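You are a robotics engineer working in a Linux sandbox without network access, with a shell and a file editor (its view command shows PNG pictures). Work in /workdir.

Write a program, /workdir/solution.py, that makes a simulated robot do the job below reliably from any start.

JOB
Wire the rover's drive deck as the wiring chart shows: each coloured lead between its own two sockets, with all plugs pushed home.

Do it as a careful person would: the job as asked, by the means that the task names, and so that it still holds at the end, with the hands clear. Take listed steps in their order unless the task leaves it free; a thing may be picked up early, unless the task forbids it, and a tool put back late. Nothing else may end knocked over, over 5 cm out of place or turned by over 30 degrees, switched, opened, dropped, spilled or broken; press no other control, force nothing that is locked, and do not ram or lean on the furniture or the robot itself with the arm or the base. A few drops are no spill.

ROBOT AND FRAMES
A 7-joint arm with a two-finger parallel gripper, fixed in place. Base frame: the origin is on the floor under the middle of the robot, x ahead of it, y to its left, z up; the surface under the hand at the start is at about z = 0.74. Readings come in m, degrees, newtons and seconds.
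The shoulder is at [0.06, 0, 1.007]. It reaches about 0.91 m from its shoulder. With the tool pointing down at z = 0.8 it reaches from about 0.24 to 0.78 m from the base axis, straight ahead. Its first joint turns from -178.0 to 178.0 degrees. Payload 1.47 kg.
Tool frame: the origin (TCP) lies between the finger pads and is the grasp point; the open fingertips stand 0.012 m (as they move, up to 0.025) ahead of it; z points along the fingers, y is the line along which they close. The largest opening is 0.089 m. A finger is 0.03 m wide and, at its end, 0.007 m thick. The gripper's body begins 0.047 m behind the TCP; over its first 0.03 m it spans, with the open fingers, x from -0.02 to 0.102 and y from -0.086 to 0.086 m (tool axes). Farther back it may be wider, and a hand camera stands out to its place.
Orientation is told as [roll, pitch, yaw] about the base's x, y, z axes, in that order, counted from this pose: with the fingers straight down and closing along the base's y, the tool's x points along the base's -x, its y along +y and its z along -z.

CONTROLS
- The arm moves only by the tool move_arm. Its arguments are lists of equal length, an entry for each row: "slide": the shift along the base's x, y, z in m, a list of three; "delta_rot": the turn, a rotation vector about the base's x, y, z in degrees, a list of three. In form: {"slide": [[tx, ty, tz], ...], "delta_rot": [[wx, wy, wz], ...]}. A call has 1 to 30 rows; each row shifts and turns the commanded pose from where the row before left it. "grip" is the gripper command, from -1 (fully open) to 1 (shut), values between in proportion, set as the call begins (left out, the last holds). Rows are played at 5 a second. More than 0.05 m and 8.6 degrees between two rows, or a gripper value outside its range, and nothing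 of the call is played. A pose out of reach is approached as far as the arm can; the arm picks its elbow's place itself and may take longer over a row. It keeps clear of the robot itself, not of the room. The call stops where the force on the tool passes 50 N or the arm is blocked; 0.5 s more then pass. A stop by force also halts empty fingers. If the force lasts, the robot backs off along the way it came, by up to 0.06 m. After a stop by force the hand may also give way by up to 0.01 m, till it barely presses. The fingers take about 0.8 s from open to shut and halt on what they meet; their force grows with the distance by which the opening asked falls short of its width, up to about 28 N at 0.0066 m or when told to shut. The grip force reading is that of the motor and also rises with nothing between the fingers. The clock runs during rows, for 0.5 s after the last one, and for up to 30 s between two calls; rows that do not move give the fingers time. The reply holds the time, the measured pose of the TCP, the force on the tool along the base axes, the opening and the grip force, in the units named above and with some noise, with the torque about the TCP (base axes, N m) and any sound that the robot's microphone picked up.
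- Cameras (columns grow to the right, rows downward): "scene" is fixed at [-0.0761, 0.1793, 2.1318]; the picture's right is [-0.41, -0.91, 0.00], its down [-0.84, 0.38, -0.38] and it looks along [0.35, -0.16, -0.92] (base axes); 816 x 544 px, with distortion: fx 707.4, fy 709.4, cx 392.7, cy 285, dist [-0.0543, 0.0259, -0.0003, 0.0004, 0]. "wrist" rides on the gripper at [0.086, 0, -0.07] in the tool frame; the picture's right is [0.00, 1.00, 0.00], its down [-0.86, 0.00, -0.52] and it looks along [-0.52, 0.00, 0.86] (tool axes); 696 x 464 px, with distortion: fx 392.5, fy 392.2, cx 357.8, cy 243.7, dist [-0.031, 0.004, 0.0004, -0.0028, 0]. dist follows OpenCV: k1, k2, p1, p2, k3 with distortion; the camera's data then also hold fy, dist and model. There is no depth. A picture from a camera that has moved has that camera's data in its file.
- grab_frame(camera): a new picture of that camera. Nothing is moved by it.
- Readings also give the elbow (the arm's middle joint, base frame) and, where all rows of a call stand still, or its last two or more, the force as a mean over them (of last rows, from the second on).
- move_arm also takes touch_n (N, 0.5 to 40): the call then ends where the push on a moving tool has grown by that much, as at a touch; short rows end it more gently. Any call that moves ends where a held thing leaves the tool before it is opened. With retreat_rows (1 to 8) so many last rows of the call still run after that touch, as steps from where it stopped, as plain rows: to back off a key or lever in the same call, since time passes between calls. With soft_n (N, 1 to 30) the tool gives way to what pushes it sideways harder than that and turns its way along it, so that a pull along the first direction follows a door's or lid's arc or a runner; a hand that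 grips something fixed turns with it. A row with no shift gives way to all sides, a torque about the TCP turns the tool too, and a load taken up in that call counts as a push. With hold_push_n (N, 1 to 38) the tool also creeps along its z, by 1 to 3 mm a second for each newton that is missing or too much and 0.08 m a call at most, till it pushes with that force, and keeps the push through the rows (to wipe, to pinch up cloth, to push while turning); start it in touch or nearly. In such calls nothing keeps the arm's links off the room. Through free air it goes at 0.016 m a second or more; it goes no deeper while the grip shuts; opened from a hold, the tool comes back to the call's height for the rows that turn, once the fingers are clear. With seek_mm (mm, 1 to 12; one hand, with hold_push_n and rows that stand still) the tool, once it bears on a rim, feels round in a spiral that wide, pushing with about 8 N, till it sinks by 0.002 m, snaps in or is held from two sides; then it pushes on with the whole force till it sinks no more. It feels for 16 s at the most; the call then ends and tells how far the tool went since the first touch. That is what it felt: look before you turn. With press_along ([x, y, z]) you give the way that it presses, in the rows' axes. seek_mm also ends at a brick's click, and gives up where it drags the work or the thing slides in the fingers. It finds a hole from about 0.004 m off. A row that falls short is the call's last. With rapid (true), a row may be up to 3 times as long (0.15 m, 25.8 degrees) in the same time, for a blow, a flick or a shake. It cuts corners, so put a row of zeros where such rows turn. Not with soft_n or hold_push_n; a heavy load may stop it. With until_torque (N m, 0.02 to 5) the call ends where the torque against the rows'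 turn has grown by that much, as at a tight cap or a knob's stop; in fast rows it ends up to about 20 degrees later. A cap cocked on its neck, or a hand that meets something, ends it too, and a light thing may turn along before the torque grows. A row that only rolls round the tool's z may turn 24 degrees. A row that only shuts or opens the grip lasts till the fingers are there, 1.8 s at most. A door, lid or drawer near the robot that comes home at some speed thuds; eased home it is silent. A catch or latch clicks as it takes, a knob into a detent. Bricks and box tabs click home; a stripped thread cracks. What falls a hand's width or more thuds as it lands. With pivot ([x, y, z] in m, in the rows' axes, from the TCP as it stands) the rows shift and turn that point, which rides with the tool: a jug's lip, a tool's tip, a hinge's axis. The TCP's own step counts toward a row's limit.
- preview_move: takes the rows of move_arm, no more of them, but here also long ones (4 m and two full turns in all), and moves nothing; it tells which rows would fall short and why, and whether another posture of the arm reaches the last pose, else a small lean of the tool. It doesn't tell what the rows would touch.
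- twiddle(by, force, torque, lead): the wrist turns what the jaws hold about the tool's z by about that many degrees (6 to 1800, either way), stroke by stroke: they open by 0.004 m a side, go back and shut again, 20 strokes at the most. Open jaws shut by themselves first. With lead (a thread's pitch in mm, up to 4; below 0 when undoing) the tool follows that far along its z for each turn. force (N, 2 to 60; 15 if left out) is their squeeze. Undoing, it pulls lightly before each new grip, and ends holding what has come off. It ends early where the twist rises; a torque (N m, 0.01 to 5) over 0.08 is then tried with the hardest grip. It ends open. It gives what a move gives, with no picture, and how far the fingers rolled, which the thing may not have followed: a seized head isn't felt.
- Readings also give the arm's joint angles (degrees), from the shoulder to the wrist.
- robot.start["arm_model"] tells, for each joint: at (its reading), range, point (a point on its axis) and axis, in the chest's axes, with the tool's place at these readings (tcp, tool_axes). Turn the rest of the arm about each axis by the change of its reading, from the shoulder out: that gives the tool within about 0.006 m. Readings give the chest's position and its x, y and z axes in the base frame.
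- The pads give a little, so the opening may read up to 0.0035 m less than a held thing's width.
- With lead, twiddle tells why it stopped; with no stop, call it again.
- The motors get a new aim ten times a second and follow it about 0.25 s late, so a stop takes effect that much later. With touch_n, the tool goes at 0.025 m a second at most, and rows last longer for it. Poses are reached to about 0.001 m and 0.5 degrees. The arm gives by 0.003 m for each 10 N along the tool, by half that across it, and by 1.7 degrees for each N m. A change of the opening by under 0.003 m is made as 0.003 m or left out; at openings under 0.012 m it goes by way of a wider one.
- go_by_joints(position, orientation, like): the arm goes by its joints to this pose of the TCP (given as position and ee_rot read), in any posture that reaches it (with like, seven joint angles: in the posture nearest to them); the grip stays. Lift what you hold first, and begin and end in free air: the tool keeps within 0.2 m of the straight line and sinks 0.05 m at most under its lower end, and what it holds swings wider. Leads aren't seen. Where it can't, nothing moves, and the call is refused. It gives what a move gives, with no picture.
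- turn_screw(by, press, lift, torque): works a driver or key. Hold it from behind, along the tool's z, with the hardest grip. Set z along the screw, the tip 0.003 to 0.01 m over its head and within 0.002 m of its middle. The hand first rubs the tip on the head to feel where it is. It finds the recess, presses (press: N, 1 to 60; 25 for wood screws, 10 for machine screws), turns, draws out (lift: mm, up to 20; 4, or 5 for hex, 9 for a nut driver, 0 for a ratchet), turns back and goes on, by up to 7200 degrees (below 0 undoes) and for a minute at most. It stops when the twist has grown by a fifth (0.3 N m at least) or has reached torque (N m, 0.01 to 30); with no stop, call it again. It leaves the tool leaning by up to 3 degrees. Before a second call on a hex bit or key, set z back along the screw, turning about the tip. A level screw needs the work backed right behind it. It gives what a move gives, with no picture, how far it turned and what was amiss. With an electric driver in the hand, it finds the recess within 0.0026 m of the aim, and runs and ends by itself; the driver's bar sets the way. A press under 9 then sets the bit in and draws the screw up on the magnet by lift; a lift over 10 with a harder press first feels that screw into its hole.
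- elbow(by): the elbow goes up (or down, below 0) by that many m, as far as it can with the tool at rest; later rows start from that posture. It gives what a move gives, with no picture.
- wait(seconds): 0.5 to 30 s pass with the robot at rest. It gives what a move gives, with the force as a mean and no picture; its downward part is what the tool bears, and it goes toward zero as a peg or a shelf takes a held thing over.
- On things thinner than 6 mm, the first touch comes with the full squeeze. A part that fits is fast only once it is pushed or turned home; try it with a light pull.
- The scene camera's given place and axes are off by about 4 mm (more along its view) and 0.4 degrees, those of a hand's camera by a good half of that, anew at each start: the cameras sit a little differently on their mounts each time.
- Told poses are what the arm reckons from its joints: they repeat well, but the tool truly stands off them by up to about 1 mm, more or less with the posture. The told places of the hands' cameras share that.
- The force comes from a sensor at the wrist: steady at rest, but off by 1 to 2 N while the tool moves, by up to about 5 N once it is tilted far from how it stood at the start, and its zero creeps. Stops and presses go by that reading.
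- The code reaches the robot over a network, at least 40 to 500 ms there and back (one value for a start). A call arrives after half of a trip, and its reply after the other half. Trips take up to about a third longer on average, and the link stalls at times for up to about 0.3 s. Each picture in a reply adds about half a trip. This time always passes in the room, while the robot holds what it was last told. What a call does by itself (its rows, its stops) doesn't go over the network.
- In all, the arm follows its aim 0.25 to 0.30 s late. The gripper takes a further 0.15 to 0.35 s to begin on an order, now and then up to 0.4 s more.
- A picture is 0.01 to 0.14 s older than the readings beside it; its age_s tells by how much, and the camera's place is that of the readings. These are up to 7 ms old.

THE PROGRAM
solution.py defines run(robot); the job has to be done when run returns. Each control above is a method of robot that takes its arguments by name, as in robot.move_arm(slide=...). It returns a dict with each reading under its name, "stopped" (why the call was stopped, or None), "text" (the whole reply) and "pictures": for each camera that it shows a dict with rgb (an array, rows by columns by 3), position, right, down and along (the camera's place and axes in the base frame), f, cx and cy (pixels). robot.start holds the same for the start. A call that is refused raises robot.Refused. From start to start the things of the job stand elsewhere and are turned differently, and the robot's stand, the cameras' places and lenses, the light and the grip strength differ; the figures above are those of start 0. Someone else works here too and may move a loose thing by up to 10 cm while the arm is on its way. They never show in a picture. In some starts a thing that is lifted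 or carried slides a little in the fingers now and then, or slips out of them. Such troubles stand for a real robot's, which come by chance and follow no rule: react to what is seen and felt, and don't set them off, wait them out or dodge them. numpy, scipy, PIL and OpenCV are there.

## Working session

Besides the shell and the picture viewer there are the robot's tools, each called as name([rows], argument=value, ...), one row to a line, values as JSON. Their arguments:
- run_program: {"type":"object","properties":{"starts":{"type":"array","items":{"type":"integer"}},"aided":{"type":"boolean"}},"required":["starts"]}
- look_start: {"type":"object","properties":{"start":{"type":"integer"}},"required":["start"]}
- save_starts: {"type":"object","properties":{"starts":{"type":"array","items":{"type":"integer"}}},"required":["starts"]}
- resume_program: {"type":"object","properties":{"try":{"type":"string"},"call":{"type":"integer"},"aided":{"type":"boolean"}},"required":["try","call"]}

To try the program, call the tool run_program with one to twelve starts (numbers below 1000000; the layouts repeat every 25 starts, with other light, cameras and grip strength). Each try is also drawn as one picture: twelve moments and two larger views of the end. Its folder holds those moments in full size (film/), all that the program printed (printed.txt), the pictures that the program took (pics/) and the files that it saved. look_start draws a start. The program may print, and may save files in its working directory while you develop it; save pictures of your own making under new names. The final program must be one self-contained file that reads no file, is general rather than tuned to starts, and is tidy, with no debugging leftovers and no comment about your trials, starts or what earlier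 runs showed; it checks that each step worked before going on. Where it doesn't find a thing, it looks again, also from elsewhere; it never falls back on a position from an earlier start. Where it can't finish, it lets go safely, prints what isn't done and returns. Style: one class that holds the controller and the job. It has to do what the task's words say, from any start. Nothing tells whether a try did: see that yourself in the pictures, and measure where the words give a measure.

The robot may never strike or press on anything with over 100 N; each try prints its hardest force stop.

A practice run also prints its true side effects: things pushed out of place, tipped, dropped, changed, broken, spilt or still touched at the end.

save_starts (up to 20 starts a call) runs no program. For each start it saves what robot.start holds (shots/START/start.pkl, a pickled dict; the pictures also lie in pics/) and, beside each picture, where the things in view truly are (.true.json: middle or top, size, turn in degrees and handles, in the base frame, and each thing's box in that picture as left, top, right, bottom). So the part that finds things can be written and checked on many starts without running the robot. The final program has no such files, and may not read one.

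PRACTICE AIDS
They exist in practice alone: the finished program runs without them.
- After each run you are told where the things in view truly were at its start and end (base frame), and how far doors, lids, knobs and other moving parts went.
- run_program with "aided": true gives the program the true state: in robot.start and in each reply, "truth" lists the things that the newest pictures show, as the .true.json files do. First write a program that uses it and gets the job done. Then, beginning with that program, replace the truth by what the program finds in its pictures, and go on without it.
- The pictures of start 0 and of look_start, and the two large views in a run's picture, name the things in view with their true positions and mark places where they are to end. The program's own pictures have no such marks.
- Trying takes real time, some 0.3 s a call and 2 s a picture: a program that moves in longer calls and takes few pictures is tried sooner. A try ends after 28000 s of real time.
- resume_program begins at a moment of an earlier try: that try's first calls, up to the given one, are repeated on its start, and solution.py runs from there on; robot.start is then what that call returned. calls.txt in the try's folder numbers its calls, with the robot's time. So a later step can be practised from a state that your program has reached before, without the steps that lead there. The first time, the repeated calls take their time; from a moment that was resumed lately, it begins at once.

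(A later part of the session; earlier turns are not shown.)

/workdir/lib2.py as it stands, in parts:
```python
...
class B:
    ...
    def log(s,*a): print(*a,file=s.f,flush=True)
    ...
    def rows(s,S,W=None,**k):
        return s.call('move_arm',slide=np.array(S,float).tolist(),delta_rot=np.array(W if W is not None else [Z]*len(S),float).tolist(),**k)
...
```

View /workdir/v/m.png

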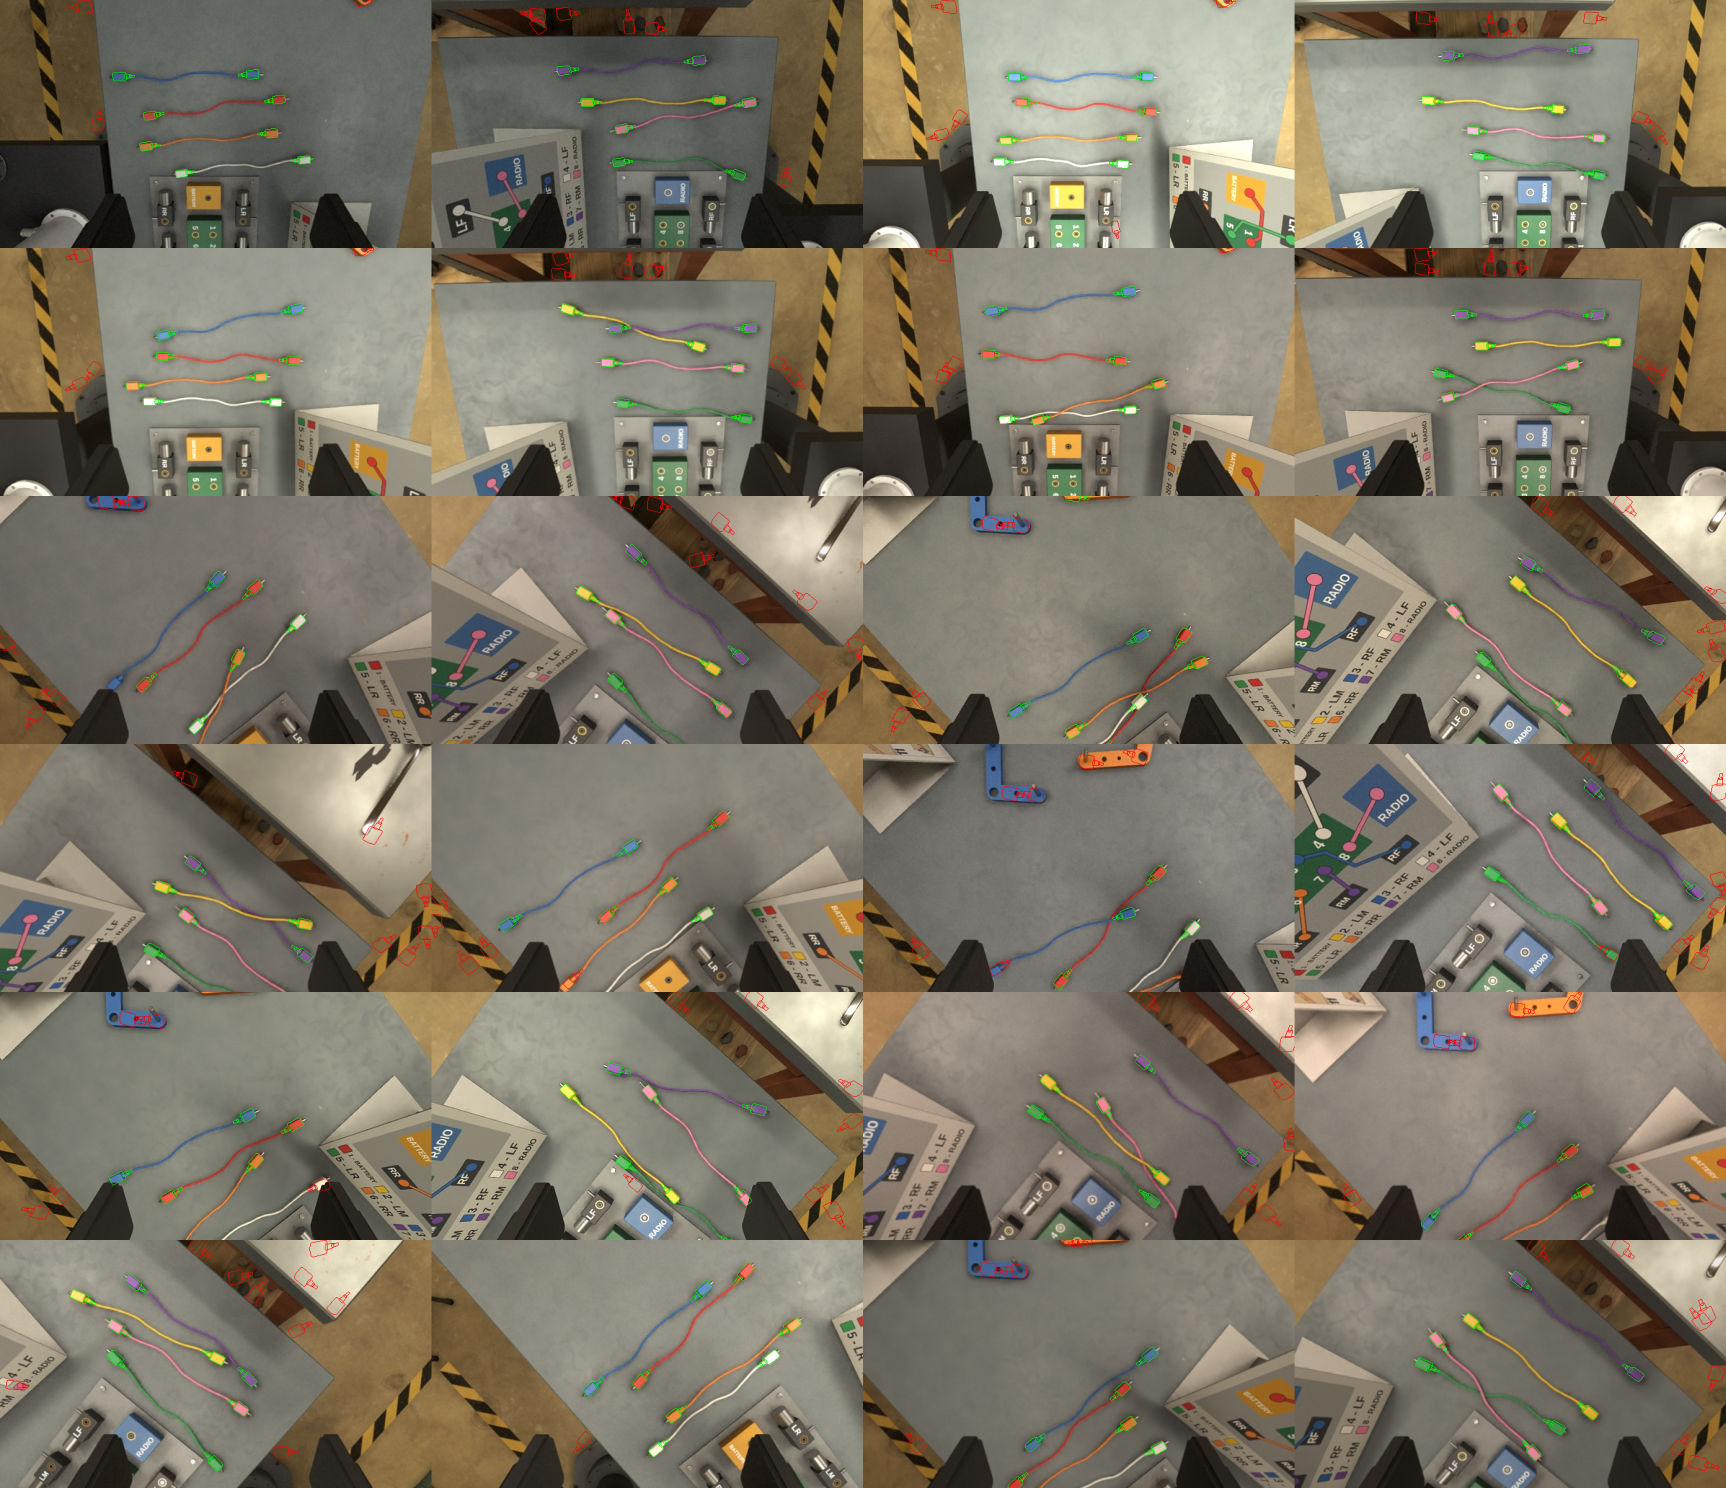

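```bash
cd /workdir; cat > solution.py <<'E'
import sys
sys.path.insert(0,'/workdir')
from lib2 import *
def run(robot):
    b=B(robot)
    b.rows([[0,0,-.003],Z,Z],tag='base')
    for d in ([-.002,0,0],[-.002,0,0],[-.002,0,0],[.002,0,0],[0,.002,0],[0,-.002,0],[0,-.002,0],[0,.002,0],[0,0,-.002],[0,0,.002]):
        r=b.rows([d,Z,Z],tag=str(d))
    b.rows([[.003,0,0],Z,Z],tag='load')
    b.rows([Z]*8,hold_push_n=20,press_along=[0,0,-1],soft_n=1,tag='soft')
    b.rows([Z]*8,hold_push_n=20,press_along=[0,0,-1],soft_n=1,tag='soft')
    b.log(b.last['text'])
E
```

```text
(no output)
```

resume_program(try="013_start18", call=21)

```text
start 18: the program ran to its end; ended at 49 s after 14 calls; force stops 0; side effects: drive blue lead b is still touched; picture: runs/015_start18/film.png
truly, at the start (base frame, m): red lead middle [0.474, 0.216, 0.744]; red plug middle [0.339, 0.194, 0.748], turned -82.0 degrees; red plug middle [0.609, 0.236, 0.748], turned -85.0 degrees; yellow lead middle [0.372, -0.516, 0.744]; yellow plug middle [0.235, -0.512, 0.748], turned -92.0 degrees; yellow plug middle [0.508, -0.522, 0.748], turned -92.0 degrees; blue lead middle [0.389, 0.258, 0.744]; blue plug middle [0.257, 0.291, 0.748], turned -99.0 degrees; blue plug middle [0.519, 0.214, 0.748], turned -110.0 degrees; white lead middle [0.46, 0.091, 0.746]; white plug middle [0.326, 0.06, 0.748], turned -76.0 degrees; white plug middle [0.594, 0.115, 0.748], turned -81.0 degrees; green lead middle [0.403, -0.387, 0.744]; green plug middle [0.267, -0.401, 0.748], turned -84.0 degrees; green plug middle [0.539, -0.373, 0.748], turned -84.0 degrees; orange lead middle [0.405, 0.093, 0.744]
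truly, at the end (base frame, m): red lead middle [0.472, 0.21, 0.744]; red plug middle [0.337, 0.193, 0.748], turned -86.0 degrees; red plug middle [0.607, 0.236, 0.748], turned -79.0 degrees; yellow lead middle [0.372, -0.516, 0.744]; yellow plug middle [0.235, -0.512, 0.748], turned -92.0 degrees; yellow plug middle [0.508, -0.522, 0.748], turned -92.0 degrees; blue lead middle [0.407, 0.033, 0.808]; blue plug middle [0.393, 0.155, 0.753], turned -172.0 degrees; blue plug middle [0.415, -0.077, 0.791], turned -180.0 degrees; white lead middle [0.46, 0.091, 0.746]; white plug middle [0.326, 0.06, 0.748], turned -76.0 degrees; white plug middle [0.594, 0.115, 0.748], turned -81.0 degrees; green lead middle [0.403, -0.387, 0.744]; green plug middle [0.267, -0.401, 0.748], turned -84.0 degrees; green plug middle [0.539, -0.373, 0.748], turned -84.0 degrees; orange lead middle [0.405, 0.093, 0.744]
```

```bash
cd /workdir; d=$(ls -d runs/* | tail -1); echo $d; cut -c1-200 $d/log.txt; tail -3 $d/printed.txt
```

```text
runs/015_start18
1 base t30/3s [0.4165, -0.0964, 0.8118] [-89.7 -15.5] [-5.8, 5.3, 20.6] 0.0159 28.0  
2 [-0.002, 0, 0] t31/4s [0.4164, -0.0964, 0.8118] [-89.7 -15.5] [-3.7, 6.4, 20.0] 0.0159 28.2  
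3 [-0.002, 0, 0] t33/4s [0.4161, -0.0963, 0.8118] [-89.7 -15.5] [0.4, 7.3, 18.1] 0.0159 27.9  
4 [-0.002, 0, 0] t34/4s [0.4155, -0.0962, 0.8118] [-89.7 -15.5] [4.6, 7.7, 16.1] 0.0159 27.7  
5 [0.002, 0, 0] t35/3s [0.4158, -0.0962, 0.8117] [-89.8 -15.5] [1.0, 7.3, 17.8] 0.0159 27.9  
6 [0, 0.002, 0] t36/4s [0.4157, -0.0958, 0.8116] [-89.9 -15.2] [0.7, 3.7, 16.4] 0.0159 27.7  
7 [0, -0.002, 0] t38/3s [0.4157, -0.096, 0.8115] [-89.7 -15.5] [0.6, 6.9, 17.8] 0.0159 27.6  
8 [0, -0.002, 0] t39/3s [0.4158, -0.0962, 0.8115] [-89.6 -15.8] [0.6, 10.8, 19.4] 0.0159 28.4  
9 [0, 0.002, 0] t40/2s [0.4157, -0.096, 0.8115] [-89.7 -15.5] [0.5, 7.4, 18.4] 0.0159 28.4  
10 [0, 0, -0.002] t42/3s [0.4158, -0.096, 0.8115] [-89.7 -15.6] [-1.6, 7.8, 23.8] 0.0159 27.6  
11 [0, 0, 0.002] t43/3s [0.4157, -0.096, 0.8115] [-89.7 -15.5] [0.4, 7.0, 18.1] 0.0159 28.0  
12 load t44/4s [0.4163, -0.0961, 0.8113] [-89.6 -15.6] [-5.3, 6.8, 20.9] 0.0159 27.8  
13 soft t47/7s [0.4153, -0.0936, 0.8094] [-89.9 -14.9] [-1.2, 1.6, 19.6] 0.0159 27.8  
14 soft t49/6s [0.4152, -0.0935, 0.8094] [-89.9 -14.8] [-0.2, 1.2, 21.0] 0.0159 27.7  
t: 48.9
position: [0.4152, -0.0935, 0.8094]
ee_rot: [-0.7, -14.8, 90.3]
force: [-0.2, 1.2, 21.0]
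mean force: [-0.68, 0.17, 19.69]
moment: [0.25, 0.0, -0.01]
opening: 0.0159
grip_force: 27.7
joint angles: [-64.1, 1.1, 43.2, 145.1, 20.6, 40.7, 52.5]
elbow: [0.112, -0.024, 1.299]
joints allow a turn about the tool's z of: [120.0, -290.0]
chest position: [-0.0003, 0.0001, 1.007]
chest axes: [[1.0, 0.0, 0.0003], [0.0, 1.0, -0.0001], [-0.0003, 0.0001, 1.0]]
```

```bash
cd /workdir && ls -la . src && cat src/a_geo.py
```

```text
.:
total 92
drwxr-xr-x  9 agent agent 4096 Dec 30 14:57 .
drwxr-xr-x 22 root  root  4096 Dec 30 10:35 ..
drwxr-xr-x  2 agent agent 4096 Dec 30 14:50 __pycache__
-rw-r--r--  1 agent agent 1466 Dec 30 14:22 cal.pkl
-rw-r--r--  1 agent agent  503 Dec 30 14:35 crop.py
-rw-r--r--  1 agent agent  677 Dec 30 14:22 dev.py
-rw-r--r--  1 agent agent 1303 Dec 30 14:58 dev2.py
-rw-r--r--  1 agent agent 1482 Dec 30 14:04 geo.py
-rw-r--r--  1 agent agent 3106 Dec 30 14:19 lib.py
-rw-r--r--  1 agent agent 3231 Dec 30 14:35 lib2.py
-rw-r--r--  1 agent agent  604 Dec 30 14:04 mont.py
drwxr-xr-x  2 agent agent 4096 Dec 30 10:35 pics
drwxr-xr-x 31 agent agent 4096 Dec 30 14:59 runs
drwxr-xr-x 27 agent agent 4096 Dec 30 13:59 shots
-rw-r--r--  1 agent agent  515 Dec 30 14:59 solution.py
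drwxr-xr-x  2 agent agent 4096 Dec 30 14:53 src
drwxr-xr-x  3 agent agent 4096 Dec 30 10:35 start0
-rw-r--r--  1 agent agent 2141 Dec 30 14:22 t_cal.py
-rw-r--r--  1 agent agent 1373 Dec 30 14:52 t_chart0.py
-rw-r--r--  1 agent agent 1724 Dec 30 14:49 t_col.py
-rw-r--r--  1 agent agent 1820 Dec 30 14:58 t_see.py
-rw-r--r--  1 agent agent 1102 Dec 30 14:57 t_warm.py
drwxr-xr-x  2 agent agent 4096 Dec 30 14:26 v

src:
total 28
drwxr-xr-x 2 agent agent  4096 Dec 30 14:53 .
drwxr-xr-x 9 agent agent  4096 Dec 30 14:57 ..
-rw-r--r-- 1 agent agent  6466 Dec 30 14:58 a_geo.py
-rw-r--r-- 1 agent agent 10223 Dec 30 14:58 b_see.py
"""Wires the rover's drive deck after the chart that stands behind it.

The hand camera finds the deck, reads the chart and finds each plug. A plug is taken off the table with
the hand leaning back, set with its pin into the mouth of its socket, swivelled upright between the eased
fingers and pushed in until it snaps. All leads go into the hub first, their free ends fanned out beside
the deck; then the free ends go into their sockets.
"""
import itertools
from types import SimpleNamespace

import cv2
import numpy as np
from scipy.optimize import least_squares, linear_sum_assignment, minimize
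from scipy.spatial.transform import Rotation

UP = np.array([0.0, 0.0, 1.0])
STILL = np.zeros(3)

# The deck, about the middle of the hub's top: x towards the chart, y towards the battery.
HUB = {'1': (.020, .0645), '2': (.020, .0175), '3': (.020, -.0295), '4': (.020, -.0765),
       '5': (-.020, .0645), '6': (-.020, .0175), '7': (-.020, -.0295), '8': (-.020, -.0765)}
MOTORS = {'LR': (.088, .0985), 'LM': (.088, -.0115), 'LF': (.088, -.1215),
          'RR': (-.088, .0985), 'RM': (-.088, -.0115), 'RF': (-.088, -.1215)}
OUTER = {'BATTERY': (.010, .1555), 'RADIO': (.010, -.1545), **MOTORS}
SOCKETS = {**HUB, **OUTER}
DECK_HEIGHT = .0325
PLATE = (.118, .185, .004)
# Its blocks: x from and to, y from and to, and the lead colours that a block may be taken for.
BLOCKS = [(-.039, .039, -.099, .099, ('green',)), (-.038, .038, .127, .183, ('orange', 'yellow')),
          (-.038, .038, -.183, -.127, ('blue',))]
BLOCKS += [(x - .016, x + .016, y - .014, y + .068, ()) for x, y in MOTORS.values()]

# The chart: half its width, its length up the slope, its lean, and where and how it draws the deck.
CHART = SimpleNamespace(half=.21, length=.30, lean=30.0, middle=.1675, squeeze=.84)

# The leads: hue from and to, and the usual saturation, with the table taken as neutral.
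COLOURS = {'red': (-7, 13, .66), 'orange': (15, 38, .66), 'yellow': (40, 72, .62), 'green': (100, 165, .48),
           'blue': (200, 242, .52), 'purple': (252, 305, .47), 'pink': (315, 352, .40), 'white': None}

# A plug, about the middle of its body and along its pin.
PIN_TIP = .024
BODY = np.array([np.multiply(side, np.array([.0095, .0055, .0055]) + .0025 * np.array(way) / np.linalg.norm(way))
                 for side in itertools.product((-1, 1), repeat=3)
                 for way in itertools.product((0, 1), repeat=3) if any(way)])
SLEEVE, STUB = (np.array([(x, r * np.cos(a), r * np.sin(a)) for x, r in ends for a in np.arange(8) * np.pi / 4])
                for ends in (((-.011, .0045), (-.022, .0031)), ((-.020, .0021), (-.029, .0021))))

BLEED = .6  # pixels by which a colour spreads past its edge

# The hand, in the tool frame.
LENS = np.array([.086, 0.0, -.070])
LENS_TILT = 31.0
FINGERTIP = .0245


def turn(vector):
    """The matrix of a rotation vector in degrees."""
    return Rotation.from_rotvec(vector, degrees=True).as_matrix()


def wrap(angle):
    return (angle + 180) % 360 - 180


def heading(angle):
    return np.array([np.cos(np.radians(angle)), np.sin(np.radians(angle)), 0.0])


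def bearing(vector):
    return np.degrees(np.arctan2(vector[1], vector[0]))


def unit(vector):
    return vector / (np.linalg.norm(vector, axis=-1, keepdims=True) + 1e-12)


def ramp(value, low, high):
    return np.clip((value - low) / (high - low), 0, 1)


def tool_axes(yaw, tilt):
    """The tool frame with the camera's side towards yaw and the fingers swung that way by tilt."""
    return turn([0, 0, yaw]) @ turn([0, -tilt, 0]) @ np.diag([1.0, -1.0, -1.0])


def plug_axes(plug):
    """A plug's frame; a plug is x, y, z of its body, the pin's bearing, its dip and its roll."""
    return Rotation.from_euler('ZYX', plug[3:6], degrees=True).as_matrix()


def corners(*spans):
    return np.array(list(itertools.product(*spans)))


def project(shot, points):
    """Pixels of points; those far outside the view land far outside the picture."""
    local = (np.asarray(points) - shot.place) @ shot.axes
    depth = np.maximum(local[..., 2], 1e-3)
    x, y = np.clip(local[..., 0] / depth, -1.6, 1.6), np.clip(local[..., 1] / depth, -1.6, 1.6)
    k1, k2, p1, p2, k3 = shot.dist
    r = x * x + y * y
    gain = 1 + r * (k1 + r * (k2 + r * k3))
    lens = shot.lens
    return np.stack([lens[0, 0] * (x * gain + 2 * p1 * x * y + p2 * (r + 2 * x * x)) + lens[0, 2],
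                     lens[1, 1] * (y * gain + 2 * p2 * x * y + p1 * (r + 2 * y * y)) + lens[1, 2]], -1)


def rays(shot, pixels):
    pixels = np.asarray(pixels, float)
    flat = cv2.undistortPoints(pixels.reshape(-1, 1, 2), shot.lens, shot.dist).reshape(pixels.shape)
    return unit(np.concatenate([flat, np.ones(flat.shape[:-1] + (1,))], -1) @ shot.axes.T)


def on_level(shot, pixels, z):
    way = rays(shot, pixels)
    return shot.place + way * ((z - shot.place[2]) / np.minimum(way[..., 2], -1e-3))[..., None]


def sample(shot, image, points, outside=0):
    """The values of an image of this shot at a two-dimensional array of points in the room."""
    at = project(shot, points).astype(np.float32)
    return cv2.remap(image, at[..., 0], at[..., 1], cv2.INTER_LINEAR, borderValue=(outside,) * 3)


def level_grid(centre, half_x, half_y, step):
    x, y = np.meshgrid(np.arange(-half_x, half_x + step / 2, step), np.arange(-half_y, half_y + step / 2, step),
                       indexing='ij')
    return np.stack([x, y, 0 * x], -1) + centre


def ring_centre(shot, guess, reach):
    """The middle of the most round pattern within reach of a guessed socket, and how marked it is."""
    step, rim = .0004, .0095
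    grid = level_grid(guess, reach + rim, reach + rim, step)
    if sample(shot, shot.clear, grid).min() < .99:
        return None, 0.0
    patch = np.sqrt(sample(shot, shot.rgb, grid))
    n = int(round(rim / step))
    radius = np.hypot(*np.mgrid[-n:n + 1, -n:n + 1])
    means = []
    for r in np.arange(4, n, 1.5):
        band = np.maximum(0, 1 - np.abs(radius - r) / 1.5).astype(np.float32)
        means.append(cv2.filter2D(patch, -1, band / band.sum())[n:-n, n:-n])
    score = (np.diff(means, axis=0) ** 2).sum((0, 3))
    i, j = np.unravel_index(score.argmax(), score.shape)
    if not (0 < i < score.shape[0] - 1 and 0 < j < score.shape[1] - 1):
        return None, 0.0
    shift = [(a - c) / (2 * (a - 2 * b + c)) for a, b, c in (score[i - 1:i + 2, j], score[i, j - 1:j + 2])]
    return grid[i + n, j + n] + step * np.array(shift + [0]), float(score[i, j])
```

```bash
cd /workdir && cat src/b_see.py && cat dev2.py && cat lib2.py
```

```text
def cover(shot, solids):
    """A mask of the pixels that the convex hulls of some sets of points take up."""
    mask = np.zeros(shot.rgb.shape[:2], np.uint8)
    for points in solids:
        if ((points - shot.place) @ shot.axes[:, 2]).min() > .01:
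            cv2.fillConvexPoly(mask, cv2.convexHull(project(shot, points).astype(np.int32)), 1)
    return mask.astype(np.float32)


def finger_solids(opening):
    """Hulls round the two fingers and their knuckles, in the tool frame."""
    tip = FINGERTIP + .002 - .012 * (opening / .089) ** 2
    inner = opening / 2 - .001
    parts = [np.vstack([corners((-.017, .017), (inner, inner + .011), (tip,)),
                        corners((-.017, .017), (inner, inner + .026), (tip - .035, tip - .07))]),
             corners((-.02, .02), (inner, inner + .042), (tip - .042, tip - .08))]
    return [part * (1, side, 1) for part in parts for side in (-1, 1)]


def table_white(shot):
    """The colour of the grey table, which fills most of the picture."""
    pixels = shot.rgb[shot.clear > .5][::7]
    grey = (np.ptp(pixels, axis=1) < .22 * pixels.max(1)) & (pixels.max(1) > .2)
    return np.median(pixels[grey], axis=0)


def develop(shot, white):
    """Adds hue, saturation, value and the table's brightness nearby, all with the table taken as neutral."""
    shot.ceiling = 1 / white.max()
    rgb = np.minimum(shot.rgb / white, shot.ceiling).astype(np.float32)
    _, shot.tint, shot.value = cv2.split(cv2.cvtColor(rgb, cv2.COLOR_RGB2HSV))
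    bare = (shot.tint < .18) * (shot.value > .5) * (shot.value < min(1.35, .9 * shot.ceiling)) * shot.clear + 1e-3
    size = (int(np.clip(.07 * shot.lens[0, 0] / shot.range, 35, 151)),) * 2
    shot.ground = cv2.blur(bare * np.clip(shot.value, .5, 1.35), size) / cv2.blur(bare, size)
    burnt = np.maximum(shot.rgb / white, (shot.rgb > .985) * 1.8 * shot.ground[..., None])
    shot.hsv = cv2.cvtColor(burnt.astype(np.float32), cv2.COLOR_RGB2HSV)


def likeness(shot, colour):
    """How much each pixel looks like a lead of this colour, from 0 to 1."""
    if colour not in shot.maps:
        if COLOURS[colour] is None:
            span = np.maximum(np.minimum(1.9 * shot.ground, shot.ceiling) - shot.ground, .15)
            found = ramp((shot.value - shot.ground) / span, .2, .6) * ramp(shot.tint, .24, .16)
        else:
            hue, saturation, value = cv2.split(shot.hsv)
            low, high, usual = COLOURS[colour]
            off = np.abs(wrap(hue - (low + high) / 2)) - (high - low) / 2
            found = ramp(off, 2.5, -1.5) * ramp(saturation, .35 * usual, .7 * usual) * ramp(saturation * value, .08, .2)
        shot.maps[colour] = (found * shot.clear).astype(np.float32)
    return shot.maps[colour]


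def outline(shot, pixels, solids, blur):
    """How far each pixel lies inside the picture of some convex solids, from 0 to 1."""
    inside = np.zeros(len(pixels))
    for points in solids:
        hull = cv2.convexHull(project(shot, points).astype(np.float32))[:, 0].astype(float)
        normals = unit((np.roll(hull, -1, 0) - hull)[:, ::-1] * (1, -1))
        beyond = (pixels @ normals.T - (hull * normals).sum(1)).max(1)
        inside = np.maximum(inside, np.clip(.5 - (beyond - BLEED) / blur, 0, 1))
    return inside


def plug_solids(plug, parts=(BODY, SLEEVE, STUB)):
    axes = plug_axes(plug)
    return [plug[:3] + part @ axes.T for part in parts]


def patch_round(shot, colour, point):
    """Pixels round a point, how much they look like the colour, how far they count, and pixels to a metre."""
    scale = shot.lens[0, 0] / max((point - shot.place) @ shot.axes[:, 2], .05)
    reach, step = .036 * scale, max(1, int(scale / 1100))
    offsets = np.mgrid[-int(reach):int(reach) + 1:step, -int(reach):int(reach) + 1:step].reshape(2, -1).T
    pixels = offsets[np.hypot(*offsets.T) < reach] + project(shot, point).astype(int)
    pixels = pixels[((pixels >= 0) & (pixels < shot.rgb.shape[1::-1])).all(1)]
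    at = pixels[:, 1], pixels[:, 0]
    others = np.max([likeness(shot, other)[at] for other in COLOURS if other not in (colour, 'white')], axis=0)
    weight = shot.clear[at] * (1 - shot.mimics[colour][at]) * (1 - .6 * others)
    return pixels.astype(float), likeness(shot, colour)[at], weight, scale, step


def fit_plug(shots, colour, guess, table):
    """The pose of a loose plug that best explains the pictures, and how well it does so, up to 1."""
    units = np.array([.001, .001, .001, 4, 4, 8])
    plug = np.array(guess, float)
    for blur in (.005, .0016):
        patches = [patch_round(shot, colour, plug[:3]) for shot in shots]

        def misfit(change, start=plug, patches=patches, blur=blur):
            trial = start + change * units
            solids = plug_solids(trial)
            errors = [(outline(shot, pixels, solids, max(blur * scale, 2)) - like) * weight * step * 1100 / scale
                      for shot, (pixels, like, weight, scale, step) in zip(shots, patches)]
            lowest = solids[0][:, 2].min() - table
            firm = 1 if len(shots) > 1 else 4
            return np.concatenate(errors + [[min(lowest, 0) / .0007, firm * np.arcsinh(lowest / .008),
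                                             firm * trial[4] / 30, firm * trial[5] / 20]])

        plug = plug + units * least_squares(misfit, np.zeros(6), jac=slopes(misfit), max_nfev=12,
                                            xtol=1e-2, ftol=1e-3).x
    marks = []
    for shot, (pixels, like, weight, scale, step) in zip(shots, patches):
        body, tail = (outline(shot, pixels, plug_solids(plug, parts), 1) for parts in ((BODY,), (SLEEVE, STUB)))
        rim = outline(shot, pixels, plug_solids(plug, (BODY * (1.4, 1.7, 1.7),)), 1) * (1 - body) * (1 - tail)
        tail = tail * (1 - body)
        fill, spill, cord = ((like * weight) @ part / (weight @ part + 1) for part in (body, rim, tail))
        seen = weight @ body * (step / scale) ** 2 / (.024 * .016)
        marks.append((fill - spill - .5 * max(0.0, .5 - cord)) * ramp(seen, .2, .55))
    return plug, float(min(marks))


def slopes(function, step=.15):
    """The Jacobian of a function by steps that are wide enough to see past the pixel grid."""
    def jacobian(at):
        here = function(at)
        return np.stack([(function(at + step * way) - here) / step for way in np.eye(len(at))], axis=1)
    return jacobian


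def plug_guesses(shot, colour, centre, reach, table):
    """Rough poses of the lumps of a colour that could be plugs, were they lying on the table."""
    step = .0015
    grid = level_grid(np.array([centre[0], centre[1], table + .009]), reach, reach, step)
    like = sample(shot, likeness(shot, colour) * (1 - shot.mimics[colour]), grid)
    lump = cv2.GaussianBlur(like, (0, 0), 4) * (cv2.blur(like, (35, 35)) < .42)
    guesses = []
    while lump.max() > .5 and len(guesses) < 6:
        i, j = np.unravel_index(lump.argmax(), lump.shape)
        lump[np.linalg.norm(grid - grid[i, j], axis=-1) < .026] = 0
        angles = np.arange(0, 360, 6)
        spokes = np.array([[grid[i, j] - r * heading(a) for r in np.arange(.012, .032, .002)] for a in angles])
        tail = sample(shot, likeness(shot, colour), spokes).mean(1)
        tail = tail + np.roll(tail, 1) + np.roll(tail, -1)
        guesses.append(np.array([*grid[i, j], angles[tail.argmax()], 0, 0]))
    return guesses


def chart_points(pose, across, along):
    """Points on the chart's face; its pose is x, y of the middle of its foot, z of the table, and its bearing."""
    pose = np.asarray(pose)[..., None, :]
    angle, lean = np.radians(pose[..., 3]), np.radians(CHART.lean)
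    back = along * np.sin(lean)
    return np.stack([pose[..., 0] + back * np.cos(angle) - across * np.sin(angle),
                     pose[..., 1] + back * np.sin(angle) + across * np.cos(angle),
                     pose[..., 2] + along * np.cos(lean)], -1)


def drawn(pose, places):
    """Where the chart draws places of the deck."""
    places = np.asarray(places)
    return chart_points(pose, places[:, 1], CHART.middle + CHART.squeeze * places[:, 0])


def find_chart(shot, near):
    """The chart's pose, from the green, amber and blue blocks that it draws, and how well they match."""
    def match(poses, blur, step):
        total = 0
        for x0, x1, y0, y1, colours in BLOCKS[:3]:
            places = corners(np.arange(x0 - .012 + step / 2, x1 + .012, step), np.arange(y0 - .012 + step / 2, y1 + .012, step))
            inside = (places[:, 0] > x0) & (places[:, 0] < x1) & (places[:, 1] > y0) & (places[:, 1] < y1)
            like = sample(shot, maps[colours, blur], drawn(poses, places))
            total = total + (like[:, inside].mean(1) - like[:, ~inside].mean(1)) / 3
        return total

    maps = {(colours, blur): cv2.GaussianBlur(np.minimum(1, sum(likeness(shot, c) for c in colours)), (0, 0), blur)
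            for *_, colours in BLOCKS[:3] for blur in (4, 1)}
    poses = corners(near[0] + np.arange(-.09, .14, .012), near[1] + np.arange(-.25, .25, .012), near[2:3], range(-30, 31, 5))
    pose = poses[match(poses, 4, .012).argmax()]
    units = np.array([[.005, 0, 0, 0], [0, .005, 0, 0], [0, 0, 0, 2]])
    best = minimize(lambda change: -match((pose + change @ units)[None], 1, .003)[0], np.zeros(3), method='Nelder-Mead',
                    options={'initial_simplex': np.vstack([np.zeros(3), np.eye(3)]), 'xatol': .05})
    return pose + best.x @ units, -best.fun


def read_dots(shot, pose, sockets):
    """Which socket the chart gives to each colour, or None unless each dot plainly has its own colour."""
    spread = corners((-.003, 0, .003), (-.003, 0, .003))
    dots = np.array([drawn(pose, np.array(place) + spread) for place in sockets.values()])
    if sample(shot, shot.clear, dots).min() < .99:
        return None
    pale = ramp(sample(shot, shot.tint, dots), .26, .18) * ramp(sample(shot, shot.value, dots), .7, .9)
    votes = np.array([(sample(shot, likeness(shot, colour), dots) if COLOURS[colour] else pale).mean(1)
                      for colour in COLOURS])
    rows, columns = linear_sum_assignment(-votes)
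    if np.sort(votes[rows, columns])[1] < .5:
        return None
    return dict(zip(COLOURS, (list(sockets)[column] for column in columns)))
import pickle,glob,time,numpy as np
np.set_printoptions(precision=4,suppress=True,linewidth=180)
for f in ('a_geo','b_see'): exec(compile(open(f'/workdir/src/{f}.py').read(),f,'exec'))
R0=np.diag([-1.,1,-1])
def load(f,opening=.089,white=None,mount=np.zeros(6)):
    q=pickle.load(open(f,'rb'))
    M=np.array([q['right'],q['down'],q['along']],float).T; u,_,v=np.linalg.svd(M); M=u@v
    s=SimpleNamespace(place=np.array(q['position']),axes=M,lens=np.array([[q['f'],0,q['cx']],[0,q['fy'],q['cy']],[0,0,1.]]),dist=np.array(q['dist'],float),rgb=q['rgb'].astype(np.float32)/255,truth=q['truth'],maps={},tcp=q['tcp'],R=q['R'])
    s.place=s.place+M@mount[:3]*1e-3; s.axes=M@turn(mount[3:])
    s.clear=1-cover(s,[q['tcp']+p@q['R'].T for p in finger_solids(opening)])
    s.range=(s.place[2]-.75)/max(-s.axes[2,2],.5)
    s.white=table_white(s) if white is None else white
    develop(s,s.white)
    s.mimics={c:0*s.clear for c in COLOURS}
    return s
def mask_known(s,hub,chart):
    ch=cover(s,[np.vstack([P:=chart_points(chart,*corners((-.216,.216),(0,.305)).T),P[::2]+.16*heading(chart[3])])]) if chart is not None else 0
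    for c in COLOURS:
        s.mimics[c]=np.maximum(ch,cover(s,[hub+corners((b[0]-.002,b[1]+.002),(b[2]-.002,b[3]+.002),(-.028,.001)) for b in BLOCKS if c in b[4] or c=='white']))
import numpy as np, cv2, pickle, time
from scipy.spatial.transform import Rotation as Rot
from lib import rot, tool, angles, wrap, azim, R0
np.set_printoptions(precision=4,suppress=True,linewidth=200)
CAL=pickle.load(open('/workdir/cal.pkl','rb'))
import os
def start_no(): return int(os.getcwd().split('start')[-1].split('_')[0])
def hub(): x,c=CAL[start_no()]; return c+x[:3]*1e-3
def hd(a): return np.array([np.cos(np.radians(a)),np.sin(np.radians(a)),0])
Z=[0,0,0]
class B:
    def __init__(s,robot,watch='blue'):
        s.r=robot; s.last=robot.start; s.n=0; s.watch=watch; s.f=open('log.txt','w'); s.k=0
    def log(s,*a): print(*a,file=s.f,flush=True)
    @property
    def p(s): return np.array(s.last['position'])
    @property
    def R(s): return Rot.from_euler('xyz',s.last['ee_rot'],degrees=True).as_matrix()@R0
    def call(s,name,tag='',**k):
        t=time.time(); r=getattr(s.r,name)(**k); s.k+=1
        if 'position' in r: s.last=r
        extra=[l for l in r['text'].split('\n') if not l.startswith('joints allow') and l.split(':')[0] not in ('t','position','ee_rot','force','moment','opening','grip_force','joint angles','elbow','chest position','chest axes','mean force','mean moment')]
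        s.log(s.k,tag or name[:4],f"t{r['t']:.0f}/{time.time()-t:.0f}s",r['position'],np.round(angles(s.R),1),r['force'],r['opening'],r['grip_force'],r.get('stopped') or '',' '.join(extra)[:250])
        return r
    def rows(s,S,W=None,**k):
        return s.call('move_arm',slide=np.array(S,float).tolist(),delta_rot=np.array(W if W is not None else [Z]*len(S),float).tolist(),**k)
    def shift(s,d,step=.04,still=0,**k):
        n=int(np.ceil(np.linalg.norm(d)/step)); return s.rows([np.array(d)/n]*n+[Z]*still,**k)
    def grip(s,g,rows=1): return s.rows([Z]*rows,grip=g,tag=f'grip{g}')
    def fly(b,p,yaw,tilt,step=.045,ang=8,still=1,**k):
        p=np.array(p,float); p0=b.p; y0,t0=angles(b.R)
        ref=azim(p0)-b.last['joint angles'][6]; y0=ref+wrap(y0-ref)
        y1=azim(p)+wrap(yaw-azim(p))
        n=int(np.ceil(max(np.linalg.norm(p-p0)/step,np.hypot(y1-y0,tilt-t0)/ang,1)))
        Rs=[b.R]+[tool(y0+(y1-y0)*i/n,t0+(tilt-t0)*i/n) for i in range(1,n+1)]
        W=[Rot.from_matrix(Rs[i+1]@Rs[i].T).as_rotvec(degrees=True).tolist() for i in range(n)]+[Z]*still
        S=[((p-p0)/n).tolist()]*n+[Z]*still
        for i in range(0,len(S),30):
            r=b.rows(S[i:i+30],W[i:i+30],**k)
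            if r['stopped']: break
        return r
    def pic(s,tag=''):
        r=s.r.grab_frame(camera='wrist'); s.k+=1
        q=dict(r['pictures']['wrist']); q['tcp']=s.p; q['R']=s.R; q['truth']=r.get('truth')
        s.n+=1
        pickle.dump(q,open(f'p{s.n:02d}_wrist{tag}.pkl','wb'))
        pl=[x for x in (r.get('truth') or []) if x['name']==s.watch+' plug']
        s.log(s.k,'pic',s.n,tag,[(x['centre'],x.get('yaw'),x.get('tilt')) for x in pl],[ (s.R.T@(np.array(x['centre'])-s.p)*1000).round() for x in pl][:2] if pl else '')
        return pl
    def normal(s,p,yaw,tilt):
        R=tool(yaw,tilt); e=Rot.from_matrix(R@R0.T).as_euler('xyz',degrees=True)
        a=azim(p)
        return s.call('go_by_joints',position=list(map(float,p)),orientation=e.tolist(),like=[a,0,0,105,0,75,float(wrap(a-yaw))])
```

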